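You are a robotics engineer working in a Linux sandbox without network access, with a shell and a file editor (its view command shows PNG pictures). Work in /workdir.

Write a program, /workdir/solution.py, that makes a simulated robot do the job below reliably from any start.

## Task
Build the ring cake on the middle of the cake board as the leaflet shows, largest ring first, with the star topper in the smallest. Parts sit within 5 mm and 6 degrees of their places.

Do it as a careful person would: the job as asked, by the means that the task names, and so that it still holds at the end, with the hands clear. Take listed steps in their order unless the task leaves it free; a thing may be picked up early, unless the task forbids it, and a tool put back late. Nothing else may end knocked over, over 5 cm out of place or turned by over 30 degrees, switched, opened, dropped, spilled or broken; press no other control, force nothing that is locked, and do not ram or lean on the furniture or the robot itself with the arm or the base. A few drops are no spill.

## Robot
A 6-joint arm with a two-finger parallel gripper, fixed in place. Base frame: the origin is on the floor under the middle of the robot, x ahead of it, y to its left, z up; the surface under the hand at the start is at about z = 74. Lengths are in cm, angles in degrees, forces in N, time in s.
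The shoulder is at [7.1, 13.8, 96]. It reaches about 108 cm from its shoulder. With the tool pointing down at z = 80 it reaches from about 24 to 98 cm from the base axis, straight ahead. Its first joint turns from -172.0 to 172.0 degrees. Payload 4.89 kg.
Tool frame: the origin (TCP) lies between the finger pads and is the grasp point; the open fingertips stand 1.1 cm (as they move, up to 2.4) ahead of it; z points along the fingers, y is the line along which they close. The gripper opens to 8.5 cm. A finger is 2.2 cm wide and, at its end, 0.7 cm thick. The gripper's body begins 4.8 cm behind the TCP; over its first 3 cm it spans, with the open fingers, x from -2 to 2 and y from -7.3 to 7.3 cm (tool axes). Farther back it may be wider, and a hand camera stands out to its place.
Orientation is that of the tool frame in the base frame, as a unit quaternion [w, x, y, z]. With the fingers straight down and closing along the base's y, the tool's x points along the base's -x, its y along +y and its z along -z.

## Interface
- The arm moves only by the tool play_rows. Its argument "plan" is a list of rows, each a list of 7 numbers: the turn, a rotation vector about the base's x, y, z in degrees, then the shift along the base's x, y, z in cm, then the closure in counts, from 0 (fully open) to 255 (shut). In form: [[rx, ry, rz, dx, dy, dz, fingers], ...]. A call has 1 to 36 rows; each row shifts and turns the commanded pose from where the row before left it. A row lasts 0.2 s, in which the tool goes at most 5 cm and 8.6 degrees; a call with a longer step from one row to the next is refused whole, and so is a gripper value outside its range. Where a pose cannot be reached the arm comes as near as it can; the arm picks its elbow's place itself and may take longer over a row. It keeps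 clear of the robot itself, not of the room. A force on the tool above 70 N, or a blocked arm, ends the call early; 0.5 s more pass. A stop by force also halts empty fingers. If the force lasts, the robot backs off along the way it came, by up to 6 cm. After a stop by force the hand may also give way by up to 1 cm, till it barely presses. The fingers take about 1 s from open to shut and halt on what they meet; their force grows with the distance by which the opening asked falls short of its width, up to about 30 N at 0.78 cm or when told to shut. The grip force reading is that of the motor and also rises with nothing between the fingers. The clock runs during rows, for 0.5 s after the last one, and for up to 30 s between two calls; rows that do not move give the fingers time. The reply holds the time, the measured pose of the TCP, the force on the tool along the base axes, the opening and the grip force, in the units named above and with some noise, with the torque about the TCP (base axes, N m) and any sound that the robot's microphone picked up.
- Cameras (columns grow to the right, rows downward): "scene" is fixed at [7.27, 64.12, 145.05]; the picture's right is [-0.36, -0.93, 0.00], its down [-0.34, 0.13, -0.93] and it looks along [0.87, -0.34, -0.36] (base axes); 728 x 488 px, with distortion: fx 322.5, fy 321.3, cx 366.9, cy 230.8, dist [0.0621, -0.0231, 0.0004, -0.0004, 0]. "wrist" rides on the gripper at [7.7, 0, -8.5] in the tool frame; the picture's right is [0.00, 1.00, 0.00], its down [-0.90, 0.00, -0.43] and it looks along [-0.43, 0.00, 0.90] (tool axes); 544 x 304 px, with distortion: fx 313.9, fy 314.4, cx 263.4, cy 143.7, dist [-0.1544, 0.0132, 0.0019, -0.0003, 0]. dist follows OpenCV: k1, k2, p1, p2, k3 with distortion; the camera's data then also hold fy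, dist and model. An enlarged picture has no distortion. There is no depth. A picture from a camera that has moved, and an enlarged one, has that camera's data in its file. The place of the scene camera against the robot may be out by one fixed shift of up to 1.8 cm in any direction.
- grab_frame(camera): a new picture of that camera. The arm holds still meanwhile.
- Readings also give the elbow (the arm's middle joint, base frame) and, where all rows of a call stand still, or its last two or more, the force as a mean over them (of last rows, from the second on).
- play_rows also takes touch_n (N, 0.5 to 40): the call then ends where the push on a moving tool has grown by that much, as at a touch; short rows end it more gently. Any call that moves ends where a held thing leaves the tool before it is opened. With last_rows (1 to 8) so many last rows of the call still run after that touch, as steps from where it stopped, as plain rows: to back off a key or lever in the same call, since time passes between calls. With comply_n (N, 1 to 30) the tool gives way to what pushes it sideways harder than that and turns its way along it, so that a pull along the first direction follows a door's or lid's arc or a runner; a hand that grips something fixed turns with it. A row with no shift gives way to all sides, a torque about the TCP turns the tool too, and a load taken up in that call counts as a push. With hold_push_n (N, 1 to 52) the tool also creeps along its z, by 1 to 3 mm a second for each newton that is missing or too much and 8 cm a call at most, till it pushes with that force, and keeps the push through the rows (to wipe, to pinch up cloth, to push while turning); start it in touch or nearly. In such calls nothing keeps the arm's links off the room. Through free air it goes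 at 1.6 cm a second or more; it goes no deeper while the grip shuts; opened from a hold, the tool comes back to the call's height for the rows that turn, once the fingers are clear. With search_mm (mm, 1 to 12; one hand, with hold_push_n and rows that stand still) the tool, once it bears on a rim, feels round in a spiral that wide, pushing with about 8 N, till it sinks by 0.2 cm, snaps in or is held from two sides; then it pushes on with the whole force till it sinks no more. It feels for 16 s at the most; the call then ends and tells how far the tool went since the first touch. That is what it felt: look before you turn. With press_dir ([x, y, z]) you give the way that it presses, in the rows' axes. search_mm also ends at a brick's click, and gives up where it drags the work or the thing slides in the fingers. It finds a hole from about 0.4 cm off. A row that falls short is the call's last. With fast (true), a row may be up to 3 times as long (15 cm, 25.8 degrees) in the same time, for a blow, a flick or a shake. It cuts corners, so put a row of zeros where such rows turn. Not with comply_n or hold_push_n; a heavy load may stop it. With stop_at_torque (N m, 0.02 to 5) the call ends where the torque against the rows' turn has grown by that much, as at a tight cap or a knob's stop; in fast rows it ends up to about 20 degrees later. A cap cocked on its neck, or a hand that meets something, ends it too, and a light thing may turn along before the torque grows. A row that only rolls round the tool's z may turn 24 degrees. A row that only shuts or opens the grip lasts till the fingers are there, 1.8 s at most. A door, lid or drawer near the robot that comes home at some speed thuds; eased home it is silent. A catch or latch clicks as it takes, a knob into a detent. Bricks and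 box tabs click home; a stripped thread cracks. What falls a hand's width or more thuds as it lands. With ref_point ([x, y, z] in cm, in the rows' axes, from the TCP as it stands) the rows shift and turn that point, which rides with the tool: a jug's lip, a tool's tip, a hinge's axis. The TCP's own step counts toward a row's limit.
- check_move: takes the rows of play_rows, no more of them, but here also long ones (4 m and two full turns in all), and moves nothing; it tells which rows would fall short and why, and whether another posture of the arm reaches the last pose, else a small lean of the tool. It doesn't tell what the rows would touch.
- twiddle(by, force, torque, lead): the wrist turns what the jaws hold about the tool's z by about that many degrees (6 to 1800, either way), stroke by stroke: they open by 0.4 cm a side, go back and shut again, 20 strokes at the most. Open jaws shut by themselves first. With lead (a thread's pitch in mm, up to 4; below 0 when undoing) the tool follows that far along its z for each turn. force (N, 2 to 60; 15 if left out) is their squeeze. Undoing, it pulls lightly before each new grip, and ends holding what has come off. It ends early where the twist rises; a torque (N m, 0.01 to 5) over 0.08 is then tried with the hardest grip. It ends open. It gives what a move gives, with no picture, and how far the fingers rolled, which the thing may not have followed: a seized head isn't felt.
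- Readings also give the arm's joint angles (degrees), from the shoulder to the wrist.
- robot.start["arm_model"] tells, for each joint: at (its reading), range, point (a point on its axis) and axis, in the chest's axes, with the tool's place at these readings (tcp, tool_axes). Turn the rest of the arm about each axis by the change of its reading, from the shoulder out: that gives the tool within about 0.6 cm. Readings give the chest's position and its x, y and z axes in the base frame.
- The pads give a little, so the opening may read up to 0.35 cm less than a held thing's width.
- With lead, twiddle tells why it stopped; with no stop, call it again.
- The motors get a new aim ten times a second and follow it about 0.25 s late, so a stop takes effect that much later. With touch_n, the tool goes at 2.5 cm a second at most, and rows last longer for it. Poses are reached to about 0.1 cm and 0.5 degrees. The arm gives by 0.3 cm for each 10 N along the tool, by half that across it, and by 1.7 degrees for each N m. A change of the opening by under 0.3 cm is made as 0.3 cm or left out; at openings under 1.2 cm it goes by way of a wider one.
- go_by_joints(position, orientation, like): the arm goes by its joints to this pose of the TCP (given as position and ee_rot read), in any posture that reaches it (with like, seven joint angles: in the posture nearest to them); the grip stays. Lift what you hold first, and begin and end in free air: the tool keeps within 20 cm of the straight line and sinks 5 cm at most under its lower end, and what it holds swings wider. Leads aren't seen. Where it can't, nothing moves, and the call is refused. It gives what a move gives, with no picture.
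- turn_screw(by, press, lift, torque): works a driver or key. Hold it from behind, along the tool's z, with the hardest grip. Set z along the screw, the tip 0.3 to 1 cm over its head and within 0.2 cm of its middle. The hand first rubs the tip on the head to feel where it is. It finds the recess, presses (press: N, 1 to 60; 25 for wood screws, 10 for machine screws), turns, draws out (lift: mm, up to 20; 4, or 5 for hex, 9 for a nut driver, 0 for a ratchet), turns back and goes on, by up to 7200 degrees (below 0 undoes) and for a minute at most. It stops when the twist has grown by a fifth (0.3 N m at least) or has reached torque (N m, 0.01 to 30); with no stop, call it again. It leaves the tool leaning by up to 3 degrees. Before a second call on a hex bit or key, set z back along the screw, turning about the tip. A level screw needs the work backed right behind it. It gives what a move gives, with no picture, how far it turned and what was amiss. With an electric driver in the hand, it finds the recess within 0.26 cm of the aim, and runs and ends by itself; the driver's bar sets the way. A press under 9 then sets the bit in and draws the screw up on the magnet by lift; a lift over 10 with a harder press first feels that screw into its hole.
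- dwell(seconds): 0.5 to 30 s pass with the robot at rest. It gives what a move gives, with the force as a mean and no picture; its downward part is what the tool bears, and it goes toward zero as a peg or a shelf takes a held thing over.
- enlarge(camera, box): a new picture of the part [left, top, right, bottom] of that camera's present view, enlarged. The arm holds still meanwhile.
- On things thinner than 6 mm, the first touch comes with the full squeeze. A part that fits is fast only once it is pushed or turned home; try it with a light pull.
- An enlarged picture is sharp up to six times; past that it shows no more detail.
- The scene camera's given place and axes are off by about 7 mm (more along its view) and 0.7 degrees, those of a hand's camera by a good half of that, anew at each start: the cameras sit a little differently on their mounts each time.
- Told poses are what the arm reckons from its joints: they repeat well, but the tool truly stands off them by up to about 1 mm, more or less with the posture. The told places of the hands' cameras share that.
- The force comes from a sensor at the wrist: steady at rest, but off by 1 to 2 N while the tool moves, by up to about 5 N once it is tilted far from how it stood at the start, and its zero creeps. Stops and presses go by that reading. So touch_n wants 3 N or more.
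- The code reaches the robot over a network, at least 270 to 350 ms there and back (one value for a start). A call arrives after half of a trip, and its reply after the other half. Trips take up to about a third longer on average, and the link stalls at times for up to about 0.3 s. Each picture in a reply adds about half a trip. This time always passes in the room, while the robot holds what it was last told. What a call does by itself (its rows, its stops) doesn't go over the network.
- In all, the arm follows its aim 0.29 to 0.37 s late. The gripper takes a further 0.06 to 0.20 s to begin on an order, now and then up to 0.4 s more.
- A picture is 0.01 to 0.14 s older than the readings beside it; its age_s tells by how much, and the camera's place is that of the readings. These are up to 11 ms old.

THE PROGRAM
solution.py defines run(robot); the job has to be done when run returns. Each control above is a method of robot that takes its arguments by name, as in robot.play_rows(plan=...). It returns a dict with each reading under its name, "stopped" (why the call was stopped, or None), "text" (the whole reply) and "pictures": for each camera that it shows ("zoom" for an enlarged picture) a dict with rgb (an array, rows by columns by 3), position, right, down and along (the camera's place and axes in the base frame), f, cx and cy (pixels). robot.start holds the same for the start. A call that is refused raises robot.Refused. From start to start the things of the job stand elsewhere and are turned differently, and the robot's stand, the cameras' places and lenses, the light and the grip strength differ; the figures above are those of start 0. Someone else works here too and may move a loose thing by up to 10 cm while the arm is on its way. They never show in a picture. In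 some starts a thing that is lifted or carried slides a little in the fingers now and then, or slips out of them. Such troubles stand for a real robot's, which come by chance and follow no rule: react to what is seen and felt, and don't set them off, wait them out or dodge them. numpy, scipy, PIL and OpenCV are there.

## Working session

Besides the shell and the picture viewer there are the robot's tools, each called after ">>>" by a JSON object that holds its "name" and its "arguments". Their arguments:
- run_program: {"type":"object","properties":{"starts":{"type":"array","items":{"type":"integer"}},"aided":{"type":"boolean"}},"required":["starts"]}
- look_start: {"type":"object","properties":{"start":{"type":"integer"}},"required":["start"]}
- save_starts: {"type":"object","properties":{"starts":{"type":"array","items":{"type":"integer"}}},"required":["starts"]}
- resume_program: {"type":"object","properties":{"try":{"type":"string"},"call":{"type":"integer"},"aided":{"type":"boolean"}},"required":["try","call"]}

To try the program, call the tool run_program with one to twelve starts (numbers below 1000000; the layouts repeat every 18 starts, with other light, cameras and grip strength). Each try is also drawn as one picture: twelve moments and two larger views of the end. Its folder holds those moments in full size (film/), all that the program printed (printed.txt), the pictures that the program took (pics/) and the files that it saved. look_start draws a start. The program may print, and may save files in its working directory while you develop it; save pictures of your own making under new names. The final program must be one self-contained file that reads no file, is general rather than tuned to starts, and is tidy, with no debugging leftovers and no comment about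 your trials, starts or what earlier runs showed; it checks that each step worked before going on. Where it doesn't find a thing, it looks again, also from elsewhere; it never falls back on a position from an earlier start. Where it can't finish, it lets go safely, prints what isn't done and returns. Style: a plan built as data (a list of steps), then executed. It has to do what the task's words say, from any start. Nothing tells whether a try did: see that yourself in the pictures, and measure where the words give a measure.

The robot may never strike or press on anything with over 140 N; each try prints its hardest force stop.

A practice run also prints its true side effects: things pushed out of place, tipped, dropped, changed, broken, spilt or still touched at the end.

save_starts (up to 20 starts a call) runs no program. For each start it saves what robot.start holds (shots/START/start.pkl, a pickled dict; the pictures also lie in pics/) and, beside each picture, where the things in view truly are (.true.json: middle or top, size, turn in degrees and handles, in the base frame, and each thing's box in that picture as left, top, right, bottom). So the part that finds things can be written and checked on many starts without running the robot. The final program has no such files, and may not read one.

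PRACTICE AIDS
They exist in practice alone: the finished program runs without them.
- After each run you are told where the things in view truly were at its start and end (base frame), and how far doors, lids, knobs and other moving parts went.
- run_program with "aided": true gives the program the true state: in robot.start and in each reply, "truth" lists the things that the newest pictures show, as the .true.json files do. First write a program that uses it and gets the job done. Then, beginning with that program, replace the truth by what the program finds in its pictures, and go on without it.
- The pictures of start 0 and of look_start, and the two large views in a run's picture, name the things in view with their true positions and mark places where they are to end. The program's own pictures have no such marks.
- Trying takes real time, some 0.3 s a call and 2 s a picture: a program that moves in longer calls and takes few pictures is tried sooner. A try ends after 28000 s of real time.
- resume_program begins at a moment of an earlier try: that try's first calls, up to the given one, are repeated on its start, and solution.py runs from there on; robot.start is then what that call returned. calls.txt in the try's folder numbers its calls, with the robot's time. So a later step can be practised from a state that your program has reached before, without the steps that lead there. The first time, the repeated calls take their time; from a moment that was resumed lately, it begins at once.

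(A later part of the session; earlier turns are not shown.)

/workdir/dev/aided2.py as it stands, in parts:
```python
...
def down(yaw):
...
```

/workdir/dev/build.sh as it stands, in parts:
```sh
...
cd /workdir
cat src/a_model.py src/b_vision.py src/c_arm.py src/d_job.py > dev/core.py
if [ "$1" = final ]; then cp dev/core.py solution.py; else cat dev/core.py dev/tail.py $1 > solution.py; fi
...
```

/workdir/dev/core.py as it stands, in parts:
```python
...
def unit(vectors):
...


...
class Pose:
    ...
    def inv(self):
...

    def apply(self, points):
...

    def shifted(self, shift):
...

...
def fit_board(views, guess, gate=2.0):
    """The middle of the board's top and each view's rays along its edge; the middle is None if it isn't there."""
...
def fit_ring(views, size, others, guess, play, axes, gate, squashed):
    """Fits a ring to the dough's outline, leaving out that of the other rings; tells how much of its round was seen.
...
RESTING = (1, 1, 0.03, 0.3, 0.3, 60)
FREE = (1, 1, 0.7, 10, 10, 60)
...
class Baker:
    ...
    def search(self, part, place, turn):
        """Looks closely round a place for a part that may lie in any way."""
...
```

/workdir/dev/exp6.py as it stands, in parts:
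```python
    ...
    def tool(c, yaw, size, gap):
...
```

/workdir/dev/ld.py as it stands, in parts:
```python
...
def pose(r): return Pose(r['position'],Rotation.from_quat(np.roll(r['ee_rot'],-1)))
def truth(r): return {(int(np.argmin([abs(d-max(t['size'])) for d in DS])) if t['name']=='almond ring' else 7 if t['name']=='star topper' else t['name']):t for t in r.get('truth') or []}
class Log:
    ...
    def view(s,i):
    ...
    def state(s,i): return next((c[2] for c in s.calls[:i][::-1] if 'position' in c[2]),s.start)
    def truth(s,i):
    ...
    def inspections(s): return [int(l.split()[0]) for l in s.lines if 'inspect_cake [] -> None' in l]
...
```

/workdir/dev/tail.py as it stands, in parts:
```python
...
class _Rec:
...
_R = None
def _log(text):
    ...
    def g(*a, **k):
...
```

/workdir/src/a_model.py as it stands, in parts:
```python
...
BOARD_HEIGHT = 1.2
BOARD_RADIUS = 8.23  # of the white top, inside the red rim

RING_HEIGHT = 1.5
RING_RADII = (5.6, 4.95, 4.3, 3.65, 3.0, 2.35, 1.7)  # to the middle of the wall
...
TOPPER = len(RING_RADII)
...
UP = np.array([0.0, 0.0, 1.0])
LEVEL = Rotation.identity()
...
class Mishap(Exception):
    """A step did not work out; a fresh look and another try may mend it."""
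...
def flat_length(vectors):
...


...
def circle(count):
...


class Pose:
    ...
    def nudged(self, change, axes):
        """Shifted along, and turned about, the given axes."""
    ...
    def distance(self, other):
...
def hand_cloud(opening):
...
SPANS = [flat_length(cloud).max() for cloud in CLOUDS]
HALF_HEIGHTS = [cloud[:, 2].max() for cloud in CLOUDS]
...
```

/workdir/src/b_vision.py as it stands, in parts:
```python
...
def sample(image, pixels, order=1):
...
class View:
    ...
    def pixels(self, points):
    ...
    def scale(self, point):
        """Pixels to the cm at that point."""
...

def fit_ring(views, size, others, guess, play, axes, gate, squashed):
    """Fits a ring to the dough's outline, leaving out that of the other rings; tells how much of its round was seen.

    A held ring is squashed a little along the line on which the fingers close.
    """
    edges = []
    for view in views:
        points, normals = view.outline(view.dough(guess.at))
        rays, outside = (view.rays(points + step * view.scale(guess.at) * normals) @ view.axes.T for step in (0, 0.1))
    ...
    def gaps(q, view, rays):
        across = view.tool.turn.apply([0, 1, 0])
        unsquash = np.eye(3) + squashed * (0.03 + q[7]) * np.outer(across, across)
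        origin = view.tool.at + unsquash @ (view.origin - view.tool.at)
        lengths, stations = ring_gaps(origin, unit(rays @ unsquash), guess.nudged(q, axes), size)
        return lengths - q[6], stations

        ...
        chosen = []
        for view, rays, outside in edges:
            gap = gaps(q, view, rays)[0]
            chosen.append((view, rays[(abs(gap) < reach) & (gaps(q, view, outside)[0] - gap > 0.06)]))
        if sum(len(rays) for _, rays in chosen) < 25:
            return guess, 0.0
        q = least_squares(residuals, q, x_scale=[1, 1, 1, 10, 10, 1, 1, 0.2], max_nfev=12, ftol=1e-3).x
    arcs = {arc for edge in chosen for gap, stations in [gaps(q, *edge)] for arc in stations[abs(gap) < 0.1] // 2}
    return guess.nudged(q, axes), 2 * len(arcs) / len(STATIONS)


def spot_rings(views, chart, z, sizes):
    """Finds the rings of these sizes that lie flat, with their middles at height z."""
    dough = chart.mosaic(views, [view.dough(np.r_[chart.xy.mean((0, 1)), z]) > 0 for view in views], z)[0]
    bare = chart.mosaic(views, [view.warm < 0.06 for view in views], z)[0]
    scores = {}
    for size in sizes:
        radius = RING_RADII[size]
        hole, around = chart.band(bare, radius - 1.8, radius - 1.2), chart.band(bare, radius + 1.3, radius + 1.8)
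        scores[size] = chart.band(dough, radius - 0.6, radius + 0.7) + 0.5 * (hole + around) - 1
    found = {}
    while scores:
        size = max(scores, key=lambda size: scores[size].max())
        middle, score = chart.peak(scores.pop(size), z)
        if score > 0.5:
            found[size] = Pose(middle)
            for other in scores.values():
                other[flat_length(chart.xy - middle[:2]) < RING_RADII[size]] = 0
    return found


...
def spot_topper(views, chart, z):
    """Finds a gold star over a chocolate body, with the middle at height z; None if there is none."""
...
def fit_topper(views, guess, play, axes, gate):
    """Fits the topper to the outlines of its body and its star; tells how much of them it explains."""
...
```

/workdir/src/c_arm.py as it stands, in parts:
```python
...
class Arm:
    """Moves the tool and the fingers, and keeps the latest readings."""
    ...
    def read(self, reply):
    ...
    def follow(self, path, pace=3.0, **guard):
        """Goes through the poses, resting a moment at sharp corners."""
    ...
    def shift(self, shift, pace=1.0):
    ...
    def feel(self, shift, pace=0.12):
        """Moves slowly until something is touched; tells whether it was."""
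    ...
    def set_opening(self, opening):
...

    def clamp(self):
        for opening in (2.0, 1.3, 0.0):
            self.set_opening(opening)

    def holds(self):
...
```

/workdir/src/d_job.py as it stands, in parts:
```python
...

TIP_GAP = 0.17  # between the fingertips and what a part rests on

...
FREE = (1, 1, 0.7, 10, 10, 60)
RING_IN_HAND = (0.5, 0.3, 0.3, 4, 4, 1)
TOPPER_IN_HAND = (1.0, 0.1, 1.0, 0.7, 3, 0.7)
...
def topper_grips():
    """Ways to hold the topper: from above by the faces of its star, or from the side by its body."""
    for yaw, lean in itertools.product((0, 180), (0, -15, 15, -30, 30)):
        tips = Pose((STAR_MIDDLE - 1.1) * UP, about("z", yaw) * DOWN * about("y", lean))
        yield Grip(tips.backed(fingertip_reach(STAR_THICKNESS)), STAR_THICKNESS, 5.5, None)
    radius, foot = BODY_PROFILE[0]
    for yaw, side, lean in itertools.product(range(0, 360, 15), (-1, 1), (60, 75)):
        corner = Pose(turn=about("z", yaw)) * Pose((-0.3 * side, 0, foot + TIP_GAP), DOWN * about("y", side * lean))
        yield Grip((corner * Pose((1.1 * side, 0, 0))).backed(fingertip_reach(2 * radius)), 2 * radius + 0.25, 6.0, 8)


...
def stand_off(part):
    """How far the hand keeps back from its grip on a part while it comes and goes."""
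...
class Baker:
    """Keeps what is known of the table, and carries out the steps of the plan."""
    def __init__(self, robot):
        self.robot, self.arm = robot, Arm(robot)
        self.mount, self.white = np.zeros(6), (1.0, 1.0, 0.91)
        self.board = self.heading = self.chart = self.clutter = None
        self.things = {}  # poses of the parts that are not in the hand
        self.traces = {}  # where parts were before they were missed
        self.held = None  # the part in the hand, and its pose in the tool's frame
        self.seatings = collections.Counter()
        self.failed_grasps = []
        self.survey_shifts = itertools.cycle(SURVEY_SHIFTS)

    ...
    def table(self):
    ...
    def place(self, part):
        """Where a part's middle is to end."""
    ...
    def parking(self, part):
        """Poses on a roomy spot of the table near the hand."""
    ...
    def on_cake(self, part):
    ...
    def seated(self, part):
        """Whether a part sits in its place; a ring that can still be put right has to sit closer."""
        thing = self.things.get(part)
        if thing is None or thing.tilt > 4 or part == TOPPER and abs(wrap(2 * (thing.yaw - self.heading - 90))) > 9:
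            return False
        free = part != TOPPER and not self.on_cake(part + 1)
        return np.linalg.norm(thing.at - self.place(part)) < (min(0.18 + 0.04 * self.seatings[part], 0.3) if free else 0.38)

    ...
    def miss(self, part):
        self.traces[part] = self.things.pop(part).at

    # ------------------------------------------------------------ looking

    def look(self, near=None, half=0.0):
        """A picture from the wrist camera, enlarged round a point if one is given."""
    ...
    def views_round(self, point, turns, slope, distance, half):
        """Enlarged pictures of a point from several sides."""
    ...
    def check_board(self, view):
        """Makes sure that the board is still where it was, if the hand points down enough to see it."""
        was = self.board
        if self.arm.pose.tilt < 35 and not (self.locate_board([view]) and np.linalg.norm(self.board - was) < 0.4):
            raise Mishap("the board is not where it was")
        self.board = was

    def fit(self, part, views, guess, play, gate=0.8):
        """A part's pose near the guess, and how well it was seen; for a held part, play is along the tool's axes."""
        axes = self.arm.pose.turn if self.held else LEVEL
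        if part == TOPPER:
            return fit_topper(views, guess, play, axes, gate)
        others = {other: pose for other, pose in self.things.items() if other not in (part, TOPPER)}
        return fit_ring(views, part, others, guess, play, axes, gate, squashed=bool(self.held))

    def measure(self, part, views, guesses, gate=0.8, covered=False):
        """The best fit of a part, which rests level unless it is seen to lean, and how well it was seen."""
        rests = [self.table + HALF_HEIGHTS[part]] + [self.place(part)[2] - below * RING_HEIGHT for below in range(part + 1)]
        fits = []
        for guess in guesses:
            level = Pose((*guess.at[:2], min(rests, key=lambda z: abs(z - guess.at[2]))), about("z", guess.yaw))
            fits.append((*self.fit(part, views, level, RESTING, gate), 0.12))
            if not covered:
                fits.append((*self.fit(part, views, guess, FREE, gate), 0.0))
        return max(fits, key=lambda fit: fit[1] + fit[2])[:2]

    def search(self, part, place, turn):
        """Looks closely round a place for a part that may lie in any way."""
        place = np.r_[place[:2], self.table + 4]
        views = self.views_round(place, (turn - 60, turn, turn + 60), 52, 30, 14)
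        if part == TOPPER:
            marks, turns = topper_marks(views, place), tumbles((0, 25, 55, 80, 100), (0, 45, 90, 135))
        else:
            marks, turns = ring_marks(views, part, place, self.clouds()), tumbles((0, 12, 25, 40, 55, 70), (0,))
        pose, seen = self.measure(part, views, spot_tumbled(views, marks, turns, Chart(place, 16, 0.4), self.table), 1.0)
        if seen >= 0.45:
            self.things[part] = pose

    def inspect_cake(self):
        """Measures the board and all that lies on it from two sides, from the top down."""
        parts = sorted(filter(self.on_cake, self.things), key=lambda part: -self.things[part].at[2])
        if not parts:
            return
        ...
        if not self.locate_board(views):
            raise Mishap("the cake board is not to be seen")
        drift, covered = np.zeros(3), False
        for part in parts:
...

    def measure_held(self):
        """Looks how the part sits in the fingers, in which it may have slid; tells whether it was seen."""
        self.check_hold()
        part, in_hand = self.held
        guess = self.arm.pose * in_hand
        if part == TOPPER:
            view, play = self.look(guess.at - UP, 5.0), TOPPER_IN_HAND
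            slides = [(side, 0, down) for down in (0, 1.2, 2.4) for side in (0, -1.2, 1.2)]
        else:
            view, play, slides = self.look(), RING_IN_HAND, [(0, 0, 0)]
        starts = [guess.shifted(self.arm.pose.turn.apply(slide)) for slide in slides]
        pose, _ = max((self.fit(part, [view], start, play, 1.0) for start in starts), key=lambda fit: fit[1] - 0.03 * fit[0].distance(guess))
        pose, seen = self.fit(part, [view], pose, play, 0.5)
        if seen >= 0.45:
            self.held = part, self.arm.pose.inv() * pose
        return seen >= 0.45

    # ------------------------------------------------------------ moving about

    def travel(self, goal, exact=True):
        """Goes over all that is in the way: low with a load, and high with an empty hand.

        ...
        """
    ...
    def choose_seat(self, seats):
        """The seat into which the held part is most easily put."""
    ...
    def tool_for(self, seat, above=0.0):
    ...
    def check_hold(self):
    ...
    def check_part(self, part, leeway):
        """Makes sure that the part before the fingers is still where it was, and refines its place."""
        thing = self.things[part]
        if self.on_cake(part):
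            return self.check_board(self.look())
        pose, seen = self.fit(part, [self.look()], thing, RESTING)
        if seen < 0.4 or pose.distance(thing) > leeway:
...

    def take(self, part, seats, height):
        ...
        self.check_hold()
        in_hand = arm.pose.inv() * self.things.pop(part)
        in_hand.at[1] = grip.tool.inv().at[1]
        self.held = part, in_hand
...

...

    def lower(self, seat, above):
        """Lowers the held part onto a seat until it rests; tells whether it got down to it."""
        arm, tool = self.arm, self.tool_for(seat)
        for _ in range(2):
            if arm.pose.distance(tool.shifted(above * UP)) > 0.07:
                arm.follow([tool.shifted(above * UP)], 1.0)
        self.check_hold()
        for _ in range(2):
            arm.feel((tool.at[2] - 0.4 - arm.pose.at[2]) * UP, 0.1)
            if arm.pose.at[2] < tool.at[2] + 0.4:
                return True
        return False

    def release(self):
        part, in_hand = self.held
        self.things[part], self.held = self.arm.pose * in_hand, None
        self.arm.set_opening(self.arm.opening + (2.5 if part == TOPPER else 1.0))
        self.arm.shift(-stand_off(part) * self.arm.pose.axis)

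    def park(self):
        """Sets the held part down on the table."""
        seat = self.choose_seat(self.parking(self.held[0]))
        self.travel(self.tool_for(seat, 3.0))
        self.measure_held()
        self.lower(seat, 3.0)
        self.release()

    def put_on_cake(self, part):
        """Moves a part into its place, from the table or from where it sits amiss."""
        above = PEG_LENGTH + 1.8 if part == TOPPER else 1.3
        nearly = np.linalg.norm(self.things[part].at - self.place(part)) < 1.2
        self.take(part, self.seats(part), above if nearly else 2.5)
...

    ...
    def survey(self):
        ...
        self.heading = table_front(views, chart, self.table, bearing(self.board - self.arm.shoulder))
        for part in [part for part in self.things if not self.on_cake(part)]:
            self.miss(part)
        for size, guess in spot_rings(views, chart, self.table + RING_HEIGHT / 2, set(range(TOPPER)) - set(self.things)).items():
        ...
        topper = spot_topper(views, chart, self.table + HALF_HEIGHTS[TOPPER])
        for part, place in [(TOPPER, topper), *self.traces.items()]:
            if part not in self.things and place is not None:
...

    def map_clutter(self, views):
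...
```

```bash
cd /workdir/dev; cat > w3.py <<'E'
from ld import *
import re
rows=[]
for run in sys.argv[1:]:
    L=Log(run); part=None
    for l in L.lines:
        c=int(l.split()[0]) if l.strip() and l.split()[0].isdigit() else 0
        m=re.search(r'> take \[(\d)',l)
        if m: part=int(m.group(1))
        if ' pinch [' in l and part<7:
            t=L.truth(c)[part]; tool0=pose(L.state(c)); ring0=Pose(t['centre']); tilt0=t['tilt']
            ring0.at[2]=min([74.75]+[75.95+1.5*k for k in range(7)],key=lambda z:abs(z-t['centre'][2]))
        if 'measure_held' in l and part<7 and tilt0<2:
            t=L.truth(c)[part]; tool=pose(L.state(c)); guess=tool*tool0.inv()*ring0
            d=np.array(t['centre'])-guess.at; v=L.view(c); g=guess.shifted((L.board-np.r_[[t for k,t in L.truth(c).items() if 'board' in str(k)][0]['centre'][:2],75.2]))
            o=[]
            for play in (RESTING,(0.5,0.5,0.3,4,4,1),FREE):
                p,s=fit_ring([v],part,{},g,play,g.turn,1.0,True); ch=g.inv()*p
                o.append('%s t%.1f s%.2f'%(p.at-g.at,ch.tilt,s))
            print(run[4:],c,part,'true',tool.turn.inv().apply(d),'t%d'%t['tilt'],d,'|',' | '.join(o))
E
for s in 14 1 3 7 11 0; do python w3.py 018_start$s > /tmp/w3_$s.txt 2>&1 & done; wait; cat /tmp/w3_{14,1,7,11}.txt | cut -c1-200; cat /tmp/w3_{3,0}.txt | awk '{l=$0; gsub(/[\[\]]/," ",l); split(l,a," "); if (a[5]^2+a[6]^2+a[7]^2>0.06 || a[8]!~/^t[012]$/) print}'
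```

```text
start14 75 0 true [0.05 0.01 0.03] t1 [-0.05  0.   -0.03] | [-0.09  0.13 -0.01] t0.2 s0.80 | [-0.05  0.11 -0.14] t1.0 s0.77 | [-0.04  0.11 -0.15] t1.0 s0.77
start14 121 1 true [-0.04 -0.01 -0.  ] t0 [ 0.04 -0.02  0.  ] | [-0.04 -0.02 -0.01] t0.1 s0.80 | [ 0.01 -0.05 -0.13] t0.7 s0.80 | [ 0.02 -0.05 -0.16] t0.9 s0.80
start14 153 2 true [-0.01  0.04 -0.05] t0 [0.03 0.03 0.05] | [-0.08 -0.01 -0.  ] t0.1 s0.80 | [-0.07 -0.01 -0.03] t0.6 s0.80 | [-0.07 -0.01 -0.03] t0.6 s0.80
start14 183 3 true [-0.03  0.05  0.04] t0 [ 0.03  0.05 -0.04] | [-0.06  0.02  0.  ] t0.1 s0.83 | [-0.09  0.01  0.06] t0.8 s0.83 | [-0.11  0.01  0.08] t0.9 s0.83
start14 213 4 true [-0.09  0.11  0.01] t0 [ 0.11  0.08 -0.01] | [-0.05  0.07  0.  ] t0.0 s0.80 | [-0.08  0.07  0.04] t0.3 s0.80 | [-0.09  0.07  0.06] t0.4 s0.80
start14 249 5 true [-0.01  0.06 -0.02] t0 [-0.01  0.06  0.02] | [-0.13 -0.03  0.  ] t0.0 s0.73 | [-0.16 -0.05  0.05] t0.8 s0.73 | [-0.17 -0.06  0.08] t0.9 s0.73
start14 282 6 true [-0.09  0.02 -0.03] t0 [0.09 0.02 0.03] | [-0.08 -0.01  0.01] t0.1 s1.00 | [-0.14 -0.02  0.08] t0.7 s1.00 | [-0.17 -0.02  0.13] t0.9 s1.00
start1 102 0 true [-0.    0.09 -0.03] t0 [0.06 0.06 0.03] | [ 0.01 -0.09  0.01] t0.6 s0.80 | [ 0.07 -0.09 -0.07] t1.7 s0.80 | [ 0.08 -0.09 -0.09] t1.7 s0.80
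start1 147 1 true [ 0.05  0.02 -0.02] t0 [-0.01  0.05  0.02] | [-0.04 -0.02  0.  ] t0.3 s0.77 | [-0.02 -0.03 -0.06] t1.0 s0.77 | [-0.02 -0.04 -0.07] t1.0 s0.77
start1 177 2 true [-0.04 -0.05  0.06] t0 [ 0.01 -0.06 -0.06] | [-0.09 -0.12  0.  ] t0.1 s0.80 | [-0.06 -0.1  -0.03] t0.8 s0.80 | [-0.05 -0.11 -0.05] t0.9 s0.80
start1 212 3 true [-0.03  0.08 -0.04] t0 [0.03 0.08 0.04] | [-0.05  0.05 -0.  ] t0.2 s0.77 | [-0.05  0.06 -0.01] t1.1 s0.73 | [-0.05  0.06 -0.01] t1.2 s0.73
start1 244 4 true [-0.03 -0.01 -0.04] t0 [ 0.03 -0.02  0.04] | [ 0.02  0.03 -0.  ] t0.1 s0.83 | [ 0.02  0.04 -0.01] t1.5 s0.83 | [ 0.02  0.04 -0.01] t1.6 s0.83
start1 278 5 true [-0.09 -0.    0.03] t1 [ 0.09 -0.   -0.03] | [ 0.01 -0.06  0.  ] t0.1 s0.73 | [-0.03 -0.07  0.07] t1.5 s0.73 | [-0.05 -0.08  0.09] t1.6 s0.73
start1 311 6 true [-0.01 -0.01  0.07] t0 [ 0.01 -0.01 -0.07] | [-0.12 -0.02  0.01] t0.0 s1.00 | [-0.17 -0.02  0.08] t0.2 s1.00 | [-0.21 -0.02  0.13] t0.6 s1.00
start1 360 6 true [-0.    0.03 -0.07] t0 [0.01 0.02 0.07] | [-0.04 -0.04  0.01] t0.1 s1.00 | [-0.14 -0.01  0.17] t0.5 s1.00 | [-0.19  0.01  0.25] t1.1 s1.00
start1 418 6 true [ 0.   -0.01  0.01] t0 [-0.01 -0.01 -0.01] | [-0.08  0.04  0.01] t0.0 s1.00 | [-0.17  0.06  0.15] t0.7 s1.00 | [-0.23  0.08  0.23] t1.4 s1.00
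start7 70 0 true [ 0.01 -0.04 -0.01] t0 [-0.01 -0.04  0.01] | [0.03 0.   0.01] t0.4 s0.83 | [ 0.03  0.02 -0.01] t0.9 s0.83 | [ 0.03  0.02 -0.02] t1.0 s0.83
start7 137 1 true [ 0.04  0.01 -0.04] t0 [-0.03  0.02  0.04] | [-0.02  0.09  0.  ] t0.1 s0.83 | [-0.05  0.09  0.07] t0.6 s0.83 | [-0.06  0.09  0.1 ] t0.7 s0.83
start7 169 2 true [-0.04 -0.05  0.03] t0 [ 0.01 -0.06 -0.03] | [ 0.05  0.03 -0.  ] t0.0 s0.83 | [ 0.06  0.02 -0.02] t0.2 s0.83 | [ 0.06  0.02 -0.03] t0.2 s0.83
start7 201 3 true [ 0.   -0.01  0.03] t0 [-0.   -0.01 -0.03] | [ 0.03  0.09 -0.  ] t0.1 s0.83 | [-0.04  0.11  0.11] t1.5 s0.83 | [-0.06  0.12  0.15] t1.8 s0.83
start7 237 3 true [-0.    0.07  0.04] t0 [ 0.02  0.07 -0.04] | [0.03 0.13 0.  ] t0.1 s0.73 | [-0.03  0.12  0.11] t0.6 s0.73 | [-0.05  0.13  0.14] t0.8 s0.73
start7 271 3 true [0.   0.07 0.07] t0 [ 0.04  0.06 -0.07] | [ 0.01  0.03 -0.  ] t0.1 s0.83 | [-0.04  0.03  0.07] t1.6 s0.80 | [-0.06  0.04  0.1 ] t1.8 s0.80
start7 308 3 true [-0.03  0.03 -0.04] t0 [0.04 0.02 0.04] | [0.06 0.12 0.  ] t0.0 s0.77 | [-0.01  0.12  0.12] t0.7 s0.77 | [-0.03  0.12  0.16] t1.0 s0.77
start7 343 2 true [0.04 0.01 0.05] t0 [-0.04  0.02 -0.05] | [ 0.04 -0.04  0.  ] t0.2 s0.77 | [ 0.   -0.04  0.03] t2.3 s0.80 | [-0.01 -0.04  0.05] t2.5 s0.80
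start7 374 2 true [-0.02  0.07  0.05] t0 [ 0.02  0.07 -0.05] | [0.05 0.07 0.01] t0.1 s0.87 | [0.02 0.06 0.07] t0.6 s0.87 | [0.02 0.06 0.08] t0.6 s0.87
start7 443 3 true [-0.01  0.    0.02] t0 [ 0.01 -0.   -0.02] | [-0.19  0.07  0.  ] t0.1 s0.80 | [-0.23  0.07  0.05] t1.4 s0.80 | [-0.25  0.07  0.08] t1.6 s0.80
start7 475 4 true [-0.01  0.03  0.  ] t0 [0.02 0.03 0.  ] | [-0.11  0.19  0.  ] t0.1 s0.87 | [-0.16  0.22  0.07] t1.2 s0.83 | [-0.18  0.23  0.11] t1.4 s0.83
start7 912 2 true [-0.03 -0.    0.06] t0 [ 0.03 -0.01 -0.06] | [-0.18  0.15  0.  ] t0.0 s0.83 | [-0.19  0.16  0.03] t0.2 s0.83 | [-0.2   0.16  0.05] t0.3 s0.83
start11 66 0 true [-0.04  0.01  0.05] t0 [ 0.03 -0.02 -0.05] | [-0.03 -0.02 -0.  ] t0.1 s0.80 | [ 0.02 -0.03 -0.12] t1.0 s0.80 | [ 0.03 -0.03 -0.16] t1.3 s0.80
start11 100 1 true [ 0.09 -0.02  0.01] t0 [-0.07  0.07 -0.01] | [-0.07  0.12 -0.01] t0.3 s0.80 | [-0.03  0.13 -0.06] t1.0 s0.83 | [-0.03  0.12 -0.06] t1.1 s0.83
start11 139 2 true [-0.01 -0.03  0.02] t0 [-0.03 -0.02 -0.02] | [-0.05  0.03 -0.01] t0.2 s0.80 | [-0.08  0.04  0.03] t0.9 s0.80 | [-0.09  0.04  0.04] t0.9 s0.80
start11 171 2 true [-0.05  0.05 -0.02] t0 [ 0.07 -0.02  0.02] | [ 0.02 -0.01  0.  ] t0.1 s0.83 | [ 0.02 -0.01 -0.01] t0.9 s0.83 | [ 0.02 -0.01 -0.01] t1.0 s0.83
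start11 209 2 true [-0.03  0.03  0.01] t0 [ 0.04 -0.02 -0.01] | [-0.03  0.09 -0.  ] t0.3 s0.80 | [-0.06  0.1   0.03] t0.9 s0.80 | [-0.06  0.1   0.04] t1.0 s0.80
start3 1126 6 true [-0.14  0.15 -0.48] t10 [ 0.2  -0.04  0.48] | [ 0.28 -0.33  0.02] t0.2 s0.83 | [ 0.15 -0.01  0.45] t8.1 s1.00 | [0.12 0.06 0.55] t8.9 s1.00
```

```bash
cd /workdir/dev; cat > w4.py <<'E'
from ld import *
import core
for run in sys.argv[1:]:
    L=Log(run); o={}
    I=[c for c in L.inspections() if c<330]
    C=[int(l.split()[0]) for l in L.lines if 'locate_board' in l and 'True' in l]; C=[c for c in C if c not in I and I[0]-12<c<330 and c in L.frames]
    VI=[[L.view(i) for i in [q for q in L.zooms if q<=c][-2:]] for c in I]; VC=[[L.view(c)] for c in C]
    for R in (8.23,8.2,8.17):
        core.BOARD_RADIUS=R
        f=lambda VV: np.median([b for b in (core.fit_board(V,L.board)[0] for V in VV) if b is not None],0)
        a,b=f(VI),f(VC); away=unit((L.board-[7,14,0])*(1,1,0))
        o[R]='I-c %.2f c %.2f'%((a-b)@away,(b-L.board)@away)
    print(run,o)
E
for s in 14 1 3 7 11 0; do python w4.py 018_start$s & done; wait
```

```text
018_start1 {8.23: 'I-c 0.02 c -0.01', 8.2: 'I-c 0.04 c -0.05', 8.17: 'I-c 0.05 c -0.08'}
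018_start14 {8.23: 'I-c 0.04 c -0.00', 8.2: 'I-c 0.05 c -0.03', 8.17: 'I-c 0.07 c -0.07'}
018_start11 {8.23: 'I-c 0.02 c -0.01', 8.2: 'I-c 0.06 c -0.05', 8.17: 'I-c 0.07 c -0.07'}
018_start0 {8.23: 'I-c 0.03 c 0.00', 8.2: 'I-c 0.05 c -0.03', 8.17: 'I-c 0.07 c -0.07'}
018_start3 {8.23: 'I-c 0.07 c -0.02', 8.2: 'I-c 0.08 c -0.05', 8.17: 'I-c 0.09 c -0.08'}
018_start7 {8.23: 'I-c 0.07 c -0.02', 8.2: 'I-c 0.10 c -0.06', 8.17: 'I-c 0.11 c -0.10'}
```

```bash
cd /workdir; cp -r src dev/src_v2; python - <<'E'
import re
def sub(path, a, b, n=1):
    s=open(path).read(); assert s.count(a)>=1, (path,a[:60]); assert n!=1 or s.count(a)==1,(path,a[:60],s.count(a)); open(path,'w').write(s.replace(a,b))
A,B,C,D=['src/'+f for f in ('a_model.py','b_vision.py','c_arm.py','d_job.py')]
sub(A,'BOARD_RADIUS = 8.23','BOARD_RADIUS = 8.21')
sub(B,'''def spot_rings(views''','''def icing_patterns(views, size, middles):
    """The pattern of icing on the side of a level ring that faces the views, for each of these places of its middle."""
    spokes = circle(int(50 * RING_RADII[size]))
    wall = np.vstack([(RING_RADII[size] + out) * spokes + up * UP for out, up in ((0.95, -0.25), (0.89, 0.23), (0.78, 0.45))])
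    patterns = 1e-9
    for view in views:
        fine, coarse = (cv2.GaussianBlur(view.yellow, (0, 0), blur * view.scale(middles[0])) for blur in (0.12, 0.4))
        facing = unit(wall[:, :2]) @ unit((view.origin - middles[0])[:2]) > 0.5
        patterns = patterns + facing * sample(fine - coarse, view.pixels(middles[:, None] + wall))
    return unit(patterns)


def track_ring(views, size, middle, pattern):
    """Finds a ring by its icing, close to where it showed this pattern; None if it has left there."""
    steps = np.linspace(-0.4, 0.4, 17)
    middles = middle + list(itertools.product(steps, steps, [0]))
    likeness = icing_patterns(views, size, middles) @ pattern
    return Pose(middles[likeness.argmax()]) if likeness.max() > 0.72 else None


def spot_rings(views''')
sub(C,'''    def clamp(self):''','''    def ease_off(self):
        """Lets a squeezed thing spring back gently."""
        for _ in range(3):
            if self.holds() and self.asked > 0:
                self.set_opening(self.asked + 0.33)

    def clamp(self):''')
sub(D,'TIP_GAP = 0.17  #','TIP_GAP = 0.38  #')
sub(D,'''RING_IN_HAND = (0.5, 0.3, 0.3, 4, 4, 1)''','''RING_IN_HAND = (0.5, 0.5, 0.3, 4, 4, 1)''')
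sub(D,'foot + TIP_GAP)','foot + 0.25)')
sub(D,'''        self.held = None  # the part''','''        self.patterns = {}  # the icing of the rings that were seen to sit in their places
        self.held = None  # the part''')
sub(D,'''        self.traces[part] = self.things.pop(part).at
''','''        self.traces[part] = self.things.pop(part).at
        self.patterns.pop(part, None)
''')
sub(D,'''        """Makes sure that the board is still where it was, if the hand points down enough to see it."""''','''        """Makes sure that the board is still where it was, if the hand points down enough to see it."""''')
sub(D,'''        """A part's pose near the guess, and how well it was seen; for a held part, play is along the tool's axes."""
        axes = self.arm.pose.turn if self.held else LEVEL
        if part == TOPPER:
            return fit_topper(views, guess, play, axes, gate)
        others = {other: pose for other, pose in self.things.items() if other not in (part, TOPPER)}
        return fit_ring(views, part, others, guess, play, axes, gate, squashed=bool(self.held))

    def measure(self, part, views, guesses, gate=0.8, covered=False):''','''        """A part's pose near the guess, and how well it was seen; for the held topper, play is along the tool's axes."""
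        if part == TOPPER:
            return fit_topper(views, guess, play, self.arm.pose.turn if self.held else LEVEL, gate)
        others = {other: pose for other, pose in self.things.items() if other not in (part, TOPPER)}
        return fit_ring(views, part, others, guess, play, gate, squashed=bool(self.held))

    def measure(self, part, views, guesses, gate=0.8):''')
sub(D,'''            if not covered:
                fits.append((*self.fit(part, views, guess, FREE, gate), 0.0))''','''            fits.append((*self.fit(part, views, guess, FREE, gate), 0.0))''')
sub(B,'def fit_ring(views, size, others, guess, play, axes, gate, squashed):','def fit_ring(views, size, others, guess, play, gate, squashed):')
sub(B,'unit(rays @ unsquash), guess.nudged(q, axes), size)','unit(rays @ unsquash), guess.nudged(q, guess.turn), size)')
sub(B,'    return guess.nudged(q, axes), 2 * len(arcs)','    return guess.nudged(q, guess.turn), 2 * len(arcs)')
s=open(D).read()
a=s.index('        drift, covered = np.zeros(3), False'); b=s.index('    def measure_held')
s=s[:a]+'''        covered = False
        for part in parts:
            pose = track_ring(views, part, self.things[part].at, self.patterns[part]) if part in self.patterns else None
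            if pose is None:
                self.patterns.pop(part, None)
                pose, seen = (None, 0) if covered else self.measure(part, views, [self.things[part]], 1.0)
                if seen < (0.35 if part == TOPPER else 0.55):
                    self.miss(part)
                    continue
            self.things[part], covered = pose, True
            if part != TOPPER and part not in self.patterns and self.seated(part):
                self.patterns[part], = icing_patterns(views, part, pose.at[None])

'''+s[b:]
a=s.index('    def measure_held'); b=s.index('    # ------------------------------------------------------------ moving about')
s=s[:a]+'''    def measure_held(self):
        """Looks how the part sits in the fingers, in which it may have slid; tells whether it was seen."""
        self.check_hold()
        part, in_hand = self.held
        guess = self.arm.pose * in_hand
        if part == TOPPER:
            view, play = self.look(guess.at - UP, 5.0), TOPPER_IN_HAND
            slides = [(side, 0, down) for down in (0, 1.2, 2.4) for side in (0, -1.2, 1.2)]
        else:
            view, play, slides = self.look(), RING_IN_HAND, [(0, 0, 0)]
        starts = [guess.shifted(self.arm.pose.turn.apply(slide)) for slide in slides]
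        pose, _ = max((self.fit(part, [view], start, play, 1.0) for start in starts), key=lambda fit: fit[1] - 0.03 * fit[0].distance(guess))
        pose, seen = self.fit(part, [view], pose, play, 0.5)
        slide = guess.inv() * pose
        if part != TOPPER and pose.distance(guess) < 0.3 and slide.tilt < 3:
            pose = guess * Pose(slide.at * (0.5, 0.5, 0))
        if seen >= 0.45:
            self.held = part, self.arm.pose.inv() * pose
        return seen >= 0.45

'''+s[b:]
a=s.index('    def lower(self'); b=s.index('    def put_on_cake')
s=s[:a]+'''    def lower(self, seat, above):
        """Lowers the held part onto a seat without pressing, and with the fingertips clear; tells whether it got down."""
        arm, tool = self.arm, self.tool_for(seat)
        tips = tool.apply(hand_cloud(arm.opening))[:, 2].min() - (seat.at[2] - HALF_HEIGHTS[self.held[0]])
        tool = tool.shifted(max(0.03, TIP_GAP - tips) * UP)
        for _ in range(2):
            if arm.pose.distance(tool.shifted(above * UP)) > 0.07:
                arm.follow([tool.shifted(above * UP)], 1.0)
        self.check_hold()
        for _ in range(2):
            arm.feel((tool.at[2] - arm.pose.at[2]) * UP, 0.1)
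            if arm.pose.at[2] < tool.at[2] + 0.3:
                return True
        return False

    def release(self, seat):
        part, self.held = self.held[0], None
        self.things[part] = seat
        self.arm.ease_off()
        self.arm.set_opening(self.arm.opening + (2.5 if part == TOPPER else 0.8))
        self.arm.shift(-stand_off(part) * self.arm.pose.axis)

    def park(self):
        """Sets the held part down on the table."""
        seat = self.choose_seat(self.parking(self.held[0]))
        self.travel(self.tool_for(seat, 3.0))
        self.measure_held()
        self.lower(seat, 3.0)
        self.release(seat)

'''+s[b:]
open(D,'w').write(s)
sub(D,'''        self.release()
        self.seatings''','''        self.release(seat)
        self.seatings''')
sub(D,'''        """Makes sure that the part before the fingers is still where it was, and refines its place."""
        thing = self.things[part]
        if self.on_cake(part):
            return self.check_board(self.look())
        pose''','''        """Makes sure that a part on the table is still where it was, and refines its place."""
        if self.on_cake(part):
            return
        thing = self.things[part]
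        pose''')
sub(D,'''        in_hand = arm.pose.inv() * self.things.pop(part)
''','''        in_hand = arm.pose.inv() * self.things[part]
        self.miss(part)
''')
sub(D,'''        for part in [part for part in self.things if not self.on_cake(part)]:
            self.miss(part)''','''        for part in [part for part in self.things if part not in self.patterns]:
            self.miss(part)''')
sub(D,'''        for part, place in [(TOPPER, topper), *self.traces.items()]:''','''        for part, place in [(TOPPER, topper), *sorted(self.traces.items(), reverse=True)]:''')
E
cat > dev/slip.py <<'E'

# ======== injected slips ========
import random
_B = None
_init = Baker.__init__
def _i(s, robot):
    global _B, _rng
    _init(s, robot); _B = s; _rng = random.Random(int(robot.start['pictures']['wrist']['rgb'].sum())); s.nslip = 0
Baker.__init__ = _i
_play = Arm.play
def _p(arm, rows, **g):
    b = _B
    if b.held and len(rows) > 3 and b.nslip < NSLIP and b.held[0] in SLIP_PARTS and arm.holds():
        at = (arm.pose * b.held[1]).at + np.cumsum(np.array(rows)[:, 3:6], 0)
        d = flat_length(at - b.board)
        ok = [k for k in range(len(rows) - 1) if 1.0 < d[k] < 9 + SPANS[b.held[0]] or (b.held[0] == TOPPER and ANYWHERE and not g)]
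        if ok and _rng.random() < PSLIP:
            k = _rng.choice(ok); b.nslip += 1; asked = arm.asked
            _play(arm, rows[:k + 1], **g); arm.set_opening(arm.opening + 1.5); 
            if b.held[0] == TOPPER: arm.set_opening(5)
            arm.shift(0.05 * UP); 
            t = _R.truth.get(b.held[0]); _log('INJECT %d d %.1f' % (b.held[0], d[k])); _R.brief.append('INJ%d' % b.held[0])
            b.__dict__['inj'] = True
            arm.squeeze = 0
            raise Mishap('injected slip')
    return _play(arm, rows, **g)
Arm.play = _p
NSLIP, PSLIP, SLIP_PARTS, ANYWHERE = 4, 0.4, range(8), True
E
dev/build.sh; grep -n "def survey" -A26 src/d_job.py
```

```text
1357 solution.py
474:    def survey(self):
475-        """Finds the board, the parts and all that is in the way, from new viewpoints each time."""
476-        shift = next(self.survey_shifts)
477-        views = self.tour(np.add(SURVEY_VIEWS, shift))
478-        if not self.locate_board(views, 25):
479-            raise Mishap("the cake board is not to be seen")
480-        self.chart = chart = Chart(self.board, 56)
481-        self.heading = table_front(views, chart, self.table, bearing(self.board - self.arm.shoulder))
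482-        for part in [part for part in self.things if part not in self.patterns]:
483-            self.miss(part)
484-        for size, guess in spot_rings(views, chart, self.table + RING_HEIGHT / 2, set(range(TOPPER)) - set(self.things)).items():
485-            ring, seen = self.measure(size, views, [guess])
486-            if seen >= 0.7 and ring.tilt < 2:
487-                self.things[size] = ring
488-            else:
489-                self.traces.setdefault(size, guess.at)
490-        self.map_clutter(views)
491-        self.inspect_cake()
492-        topper = spot_topper(views, chart, self.table + HALF_HEIGHTS[TOPPER])
493-        for part, place in [(TOPPER, topper), *sorted(self.traces.items(), reverse=True)]:
494-            if part not in self.things and place is not None:
495-                self.search(part, place, shift[3])
496-        self.map_clutter(views)
497-
498-    def map_clutter(self, views):
499-        self.clutter = clutter_heights(views, self.chart, self.table, self.clouds() + [self.board + BOARD_CLOUD])
500-
```

```bash
cd /workdir; cat > dev/sub.py <<'E'
A,B,C,D=['/workdir/src/'+f for f in ('a_model.py','b_vision.py','c_arm.py','d_job.py')]
def sub(path, a, b):
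    s=open(path).read(); assert s.count(a)==1,(path,a[:60],s.count(a)); open(path,'w').write(s.replace(a,b))
def block(path, a, b, new):
    s=open(path).read(); assert s.count(a)==1,(a,s.count(a)); i=s.index(a); j=s.index(b,i+1); open(path,'w').write(s[:i]+new+s[j:])
E
cd dev; python - <<'E'
from sub import *
sub(D,'if part not in self.patterns]:','if not self.seated(part)]:')
block(D,'        for size, guess in spot_rings(','    def map_clutter','''        hints = [(TOPPER, spot_topper(views, chart, self.table + HALF_HEIGHTS[TOPPER]))]
        for size, guess in spot_rings(views, chart, self.table + RING_HEIGHT / 2, set(range(TOPPER)) - set(self.things)).items():
            ring, seen = self.measure(size, views, [guess])
            if seen >= 0.7 and ring.tilt < 2:
                self.things[size] = ring
            hints.append((size, guess.at))
        self.map_clutter(views)
        self.inspect_cake()
        for part, place in sorted([*hints, *self.traces.items()], key=lambda hint: -hint[0]):
            if part not in self.things and place is not None:
                self.search(part, place, shift[3])
        self.map_clutter(views)

''')
sub(D,'''        place = np.r_[place[:2], self.table + 4]
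        views = self.views_round(place, (turn - 60, turn, turn + 60), 52, 30, 14)''','''        place = np.r_[place[:2], (place[2] + self.table) / 2 + 1]
        views = self.views_round(place, (turn - 60, turn, turn + 60), 52, 31, 14)''')
sub(D,'''        free = part != TOPPER and not self.on_cake(part + 1)
        return np.linalg.norm(thing.at - self.place(part)) < (min(0.18 + 0.04 * self.seatings[part], 0.3) if free else 0.38)''','''        passed = part == TOPPER or part in self.patterns
        return np.linalg.norm(thing.at - self.place(part)) < (0.36 if passed else min(0.18 + 0.04 * self.seatings[part], 0.3))''')
sub(D,'"""Whether a part sits in its place; a ring that can still be put right has to sit closer."""','"""Whether a part sits in its place; a ring has to sit closer to pass its first inspection."""')
E
cd ..; dev/build.sh; nproc
```

```text
1356 solution.py
2
```

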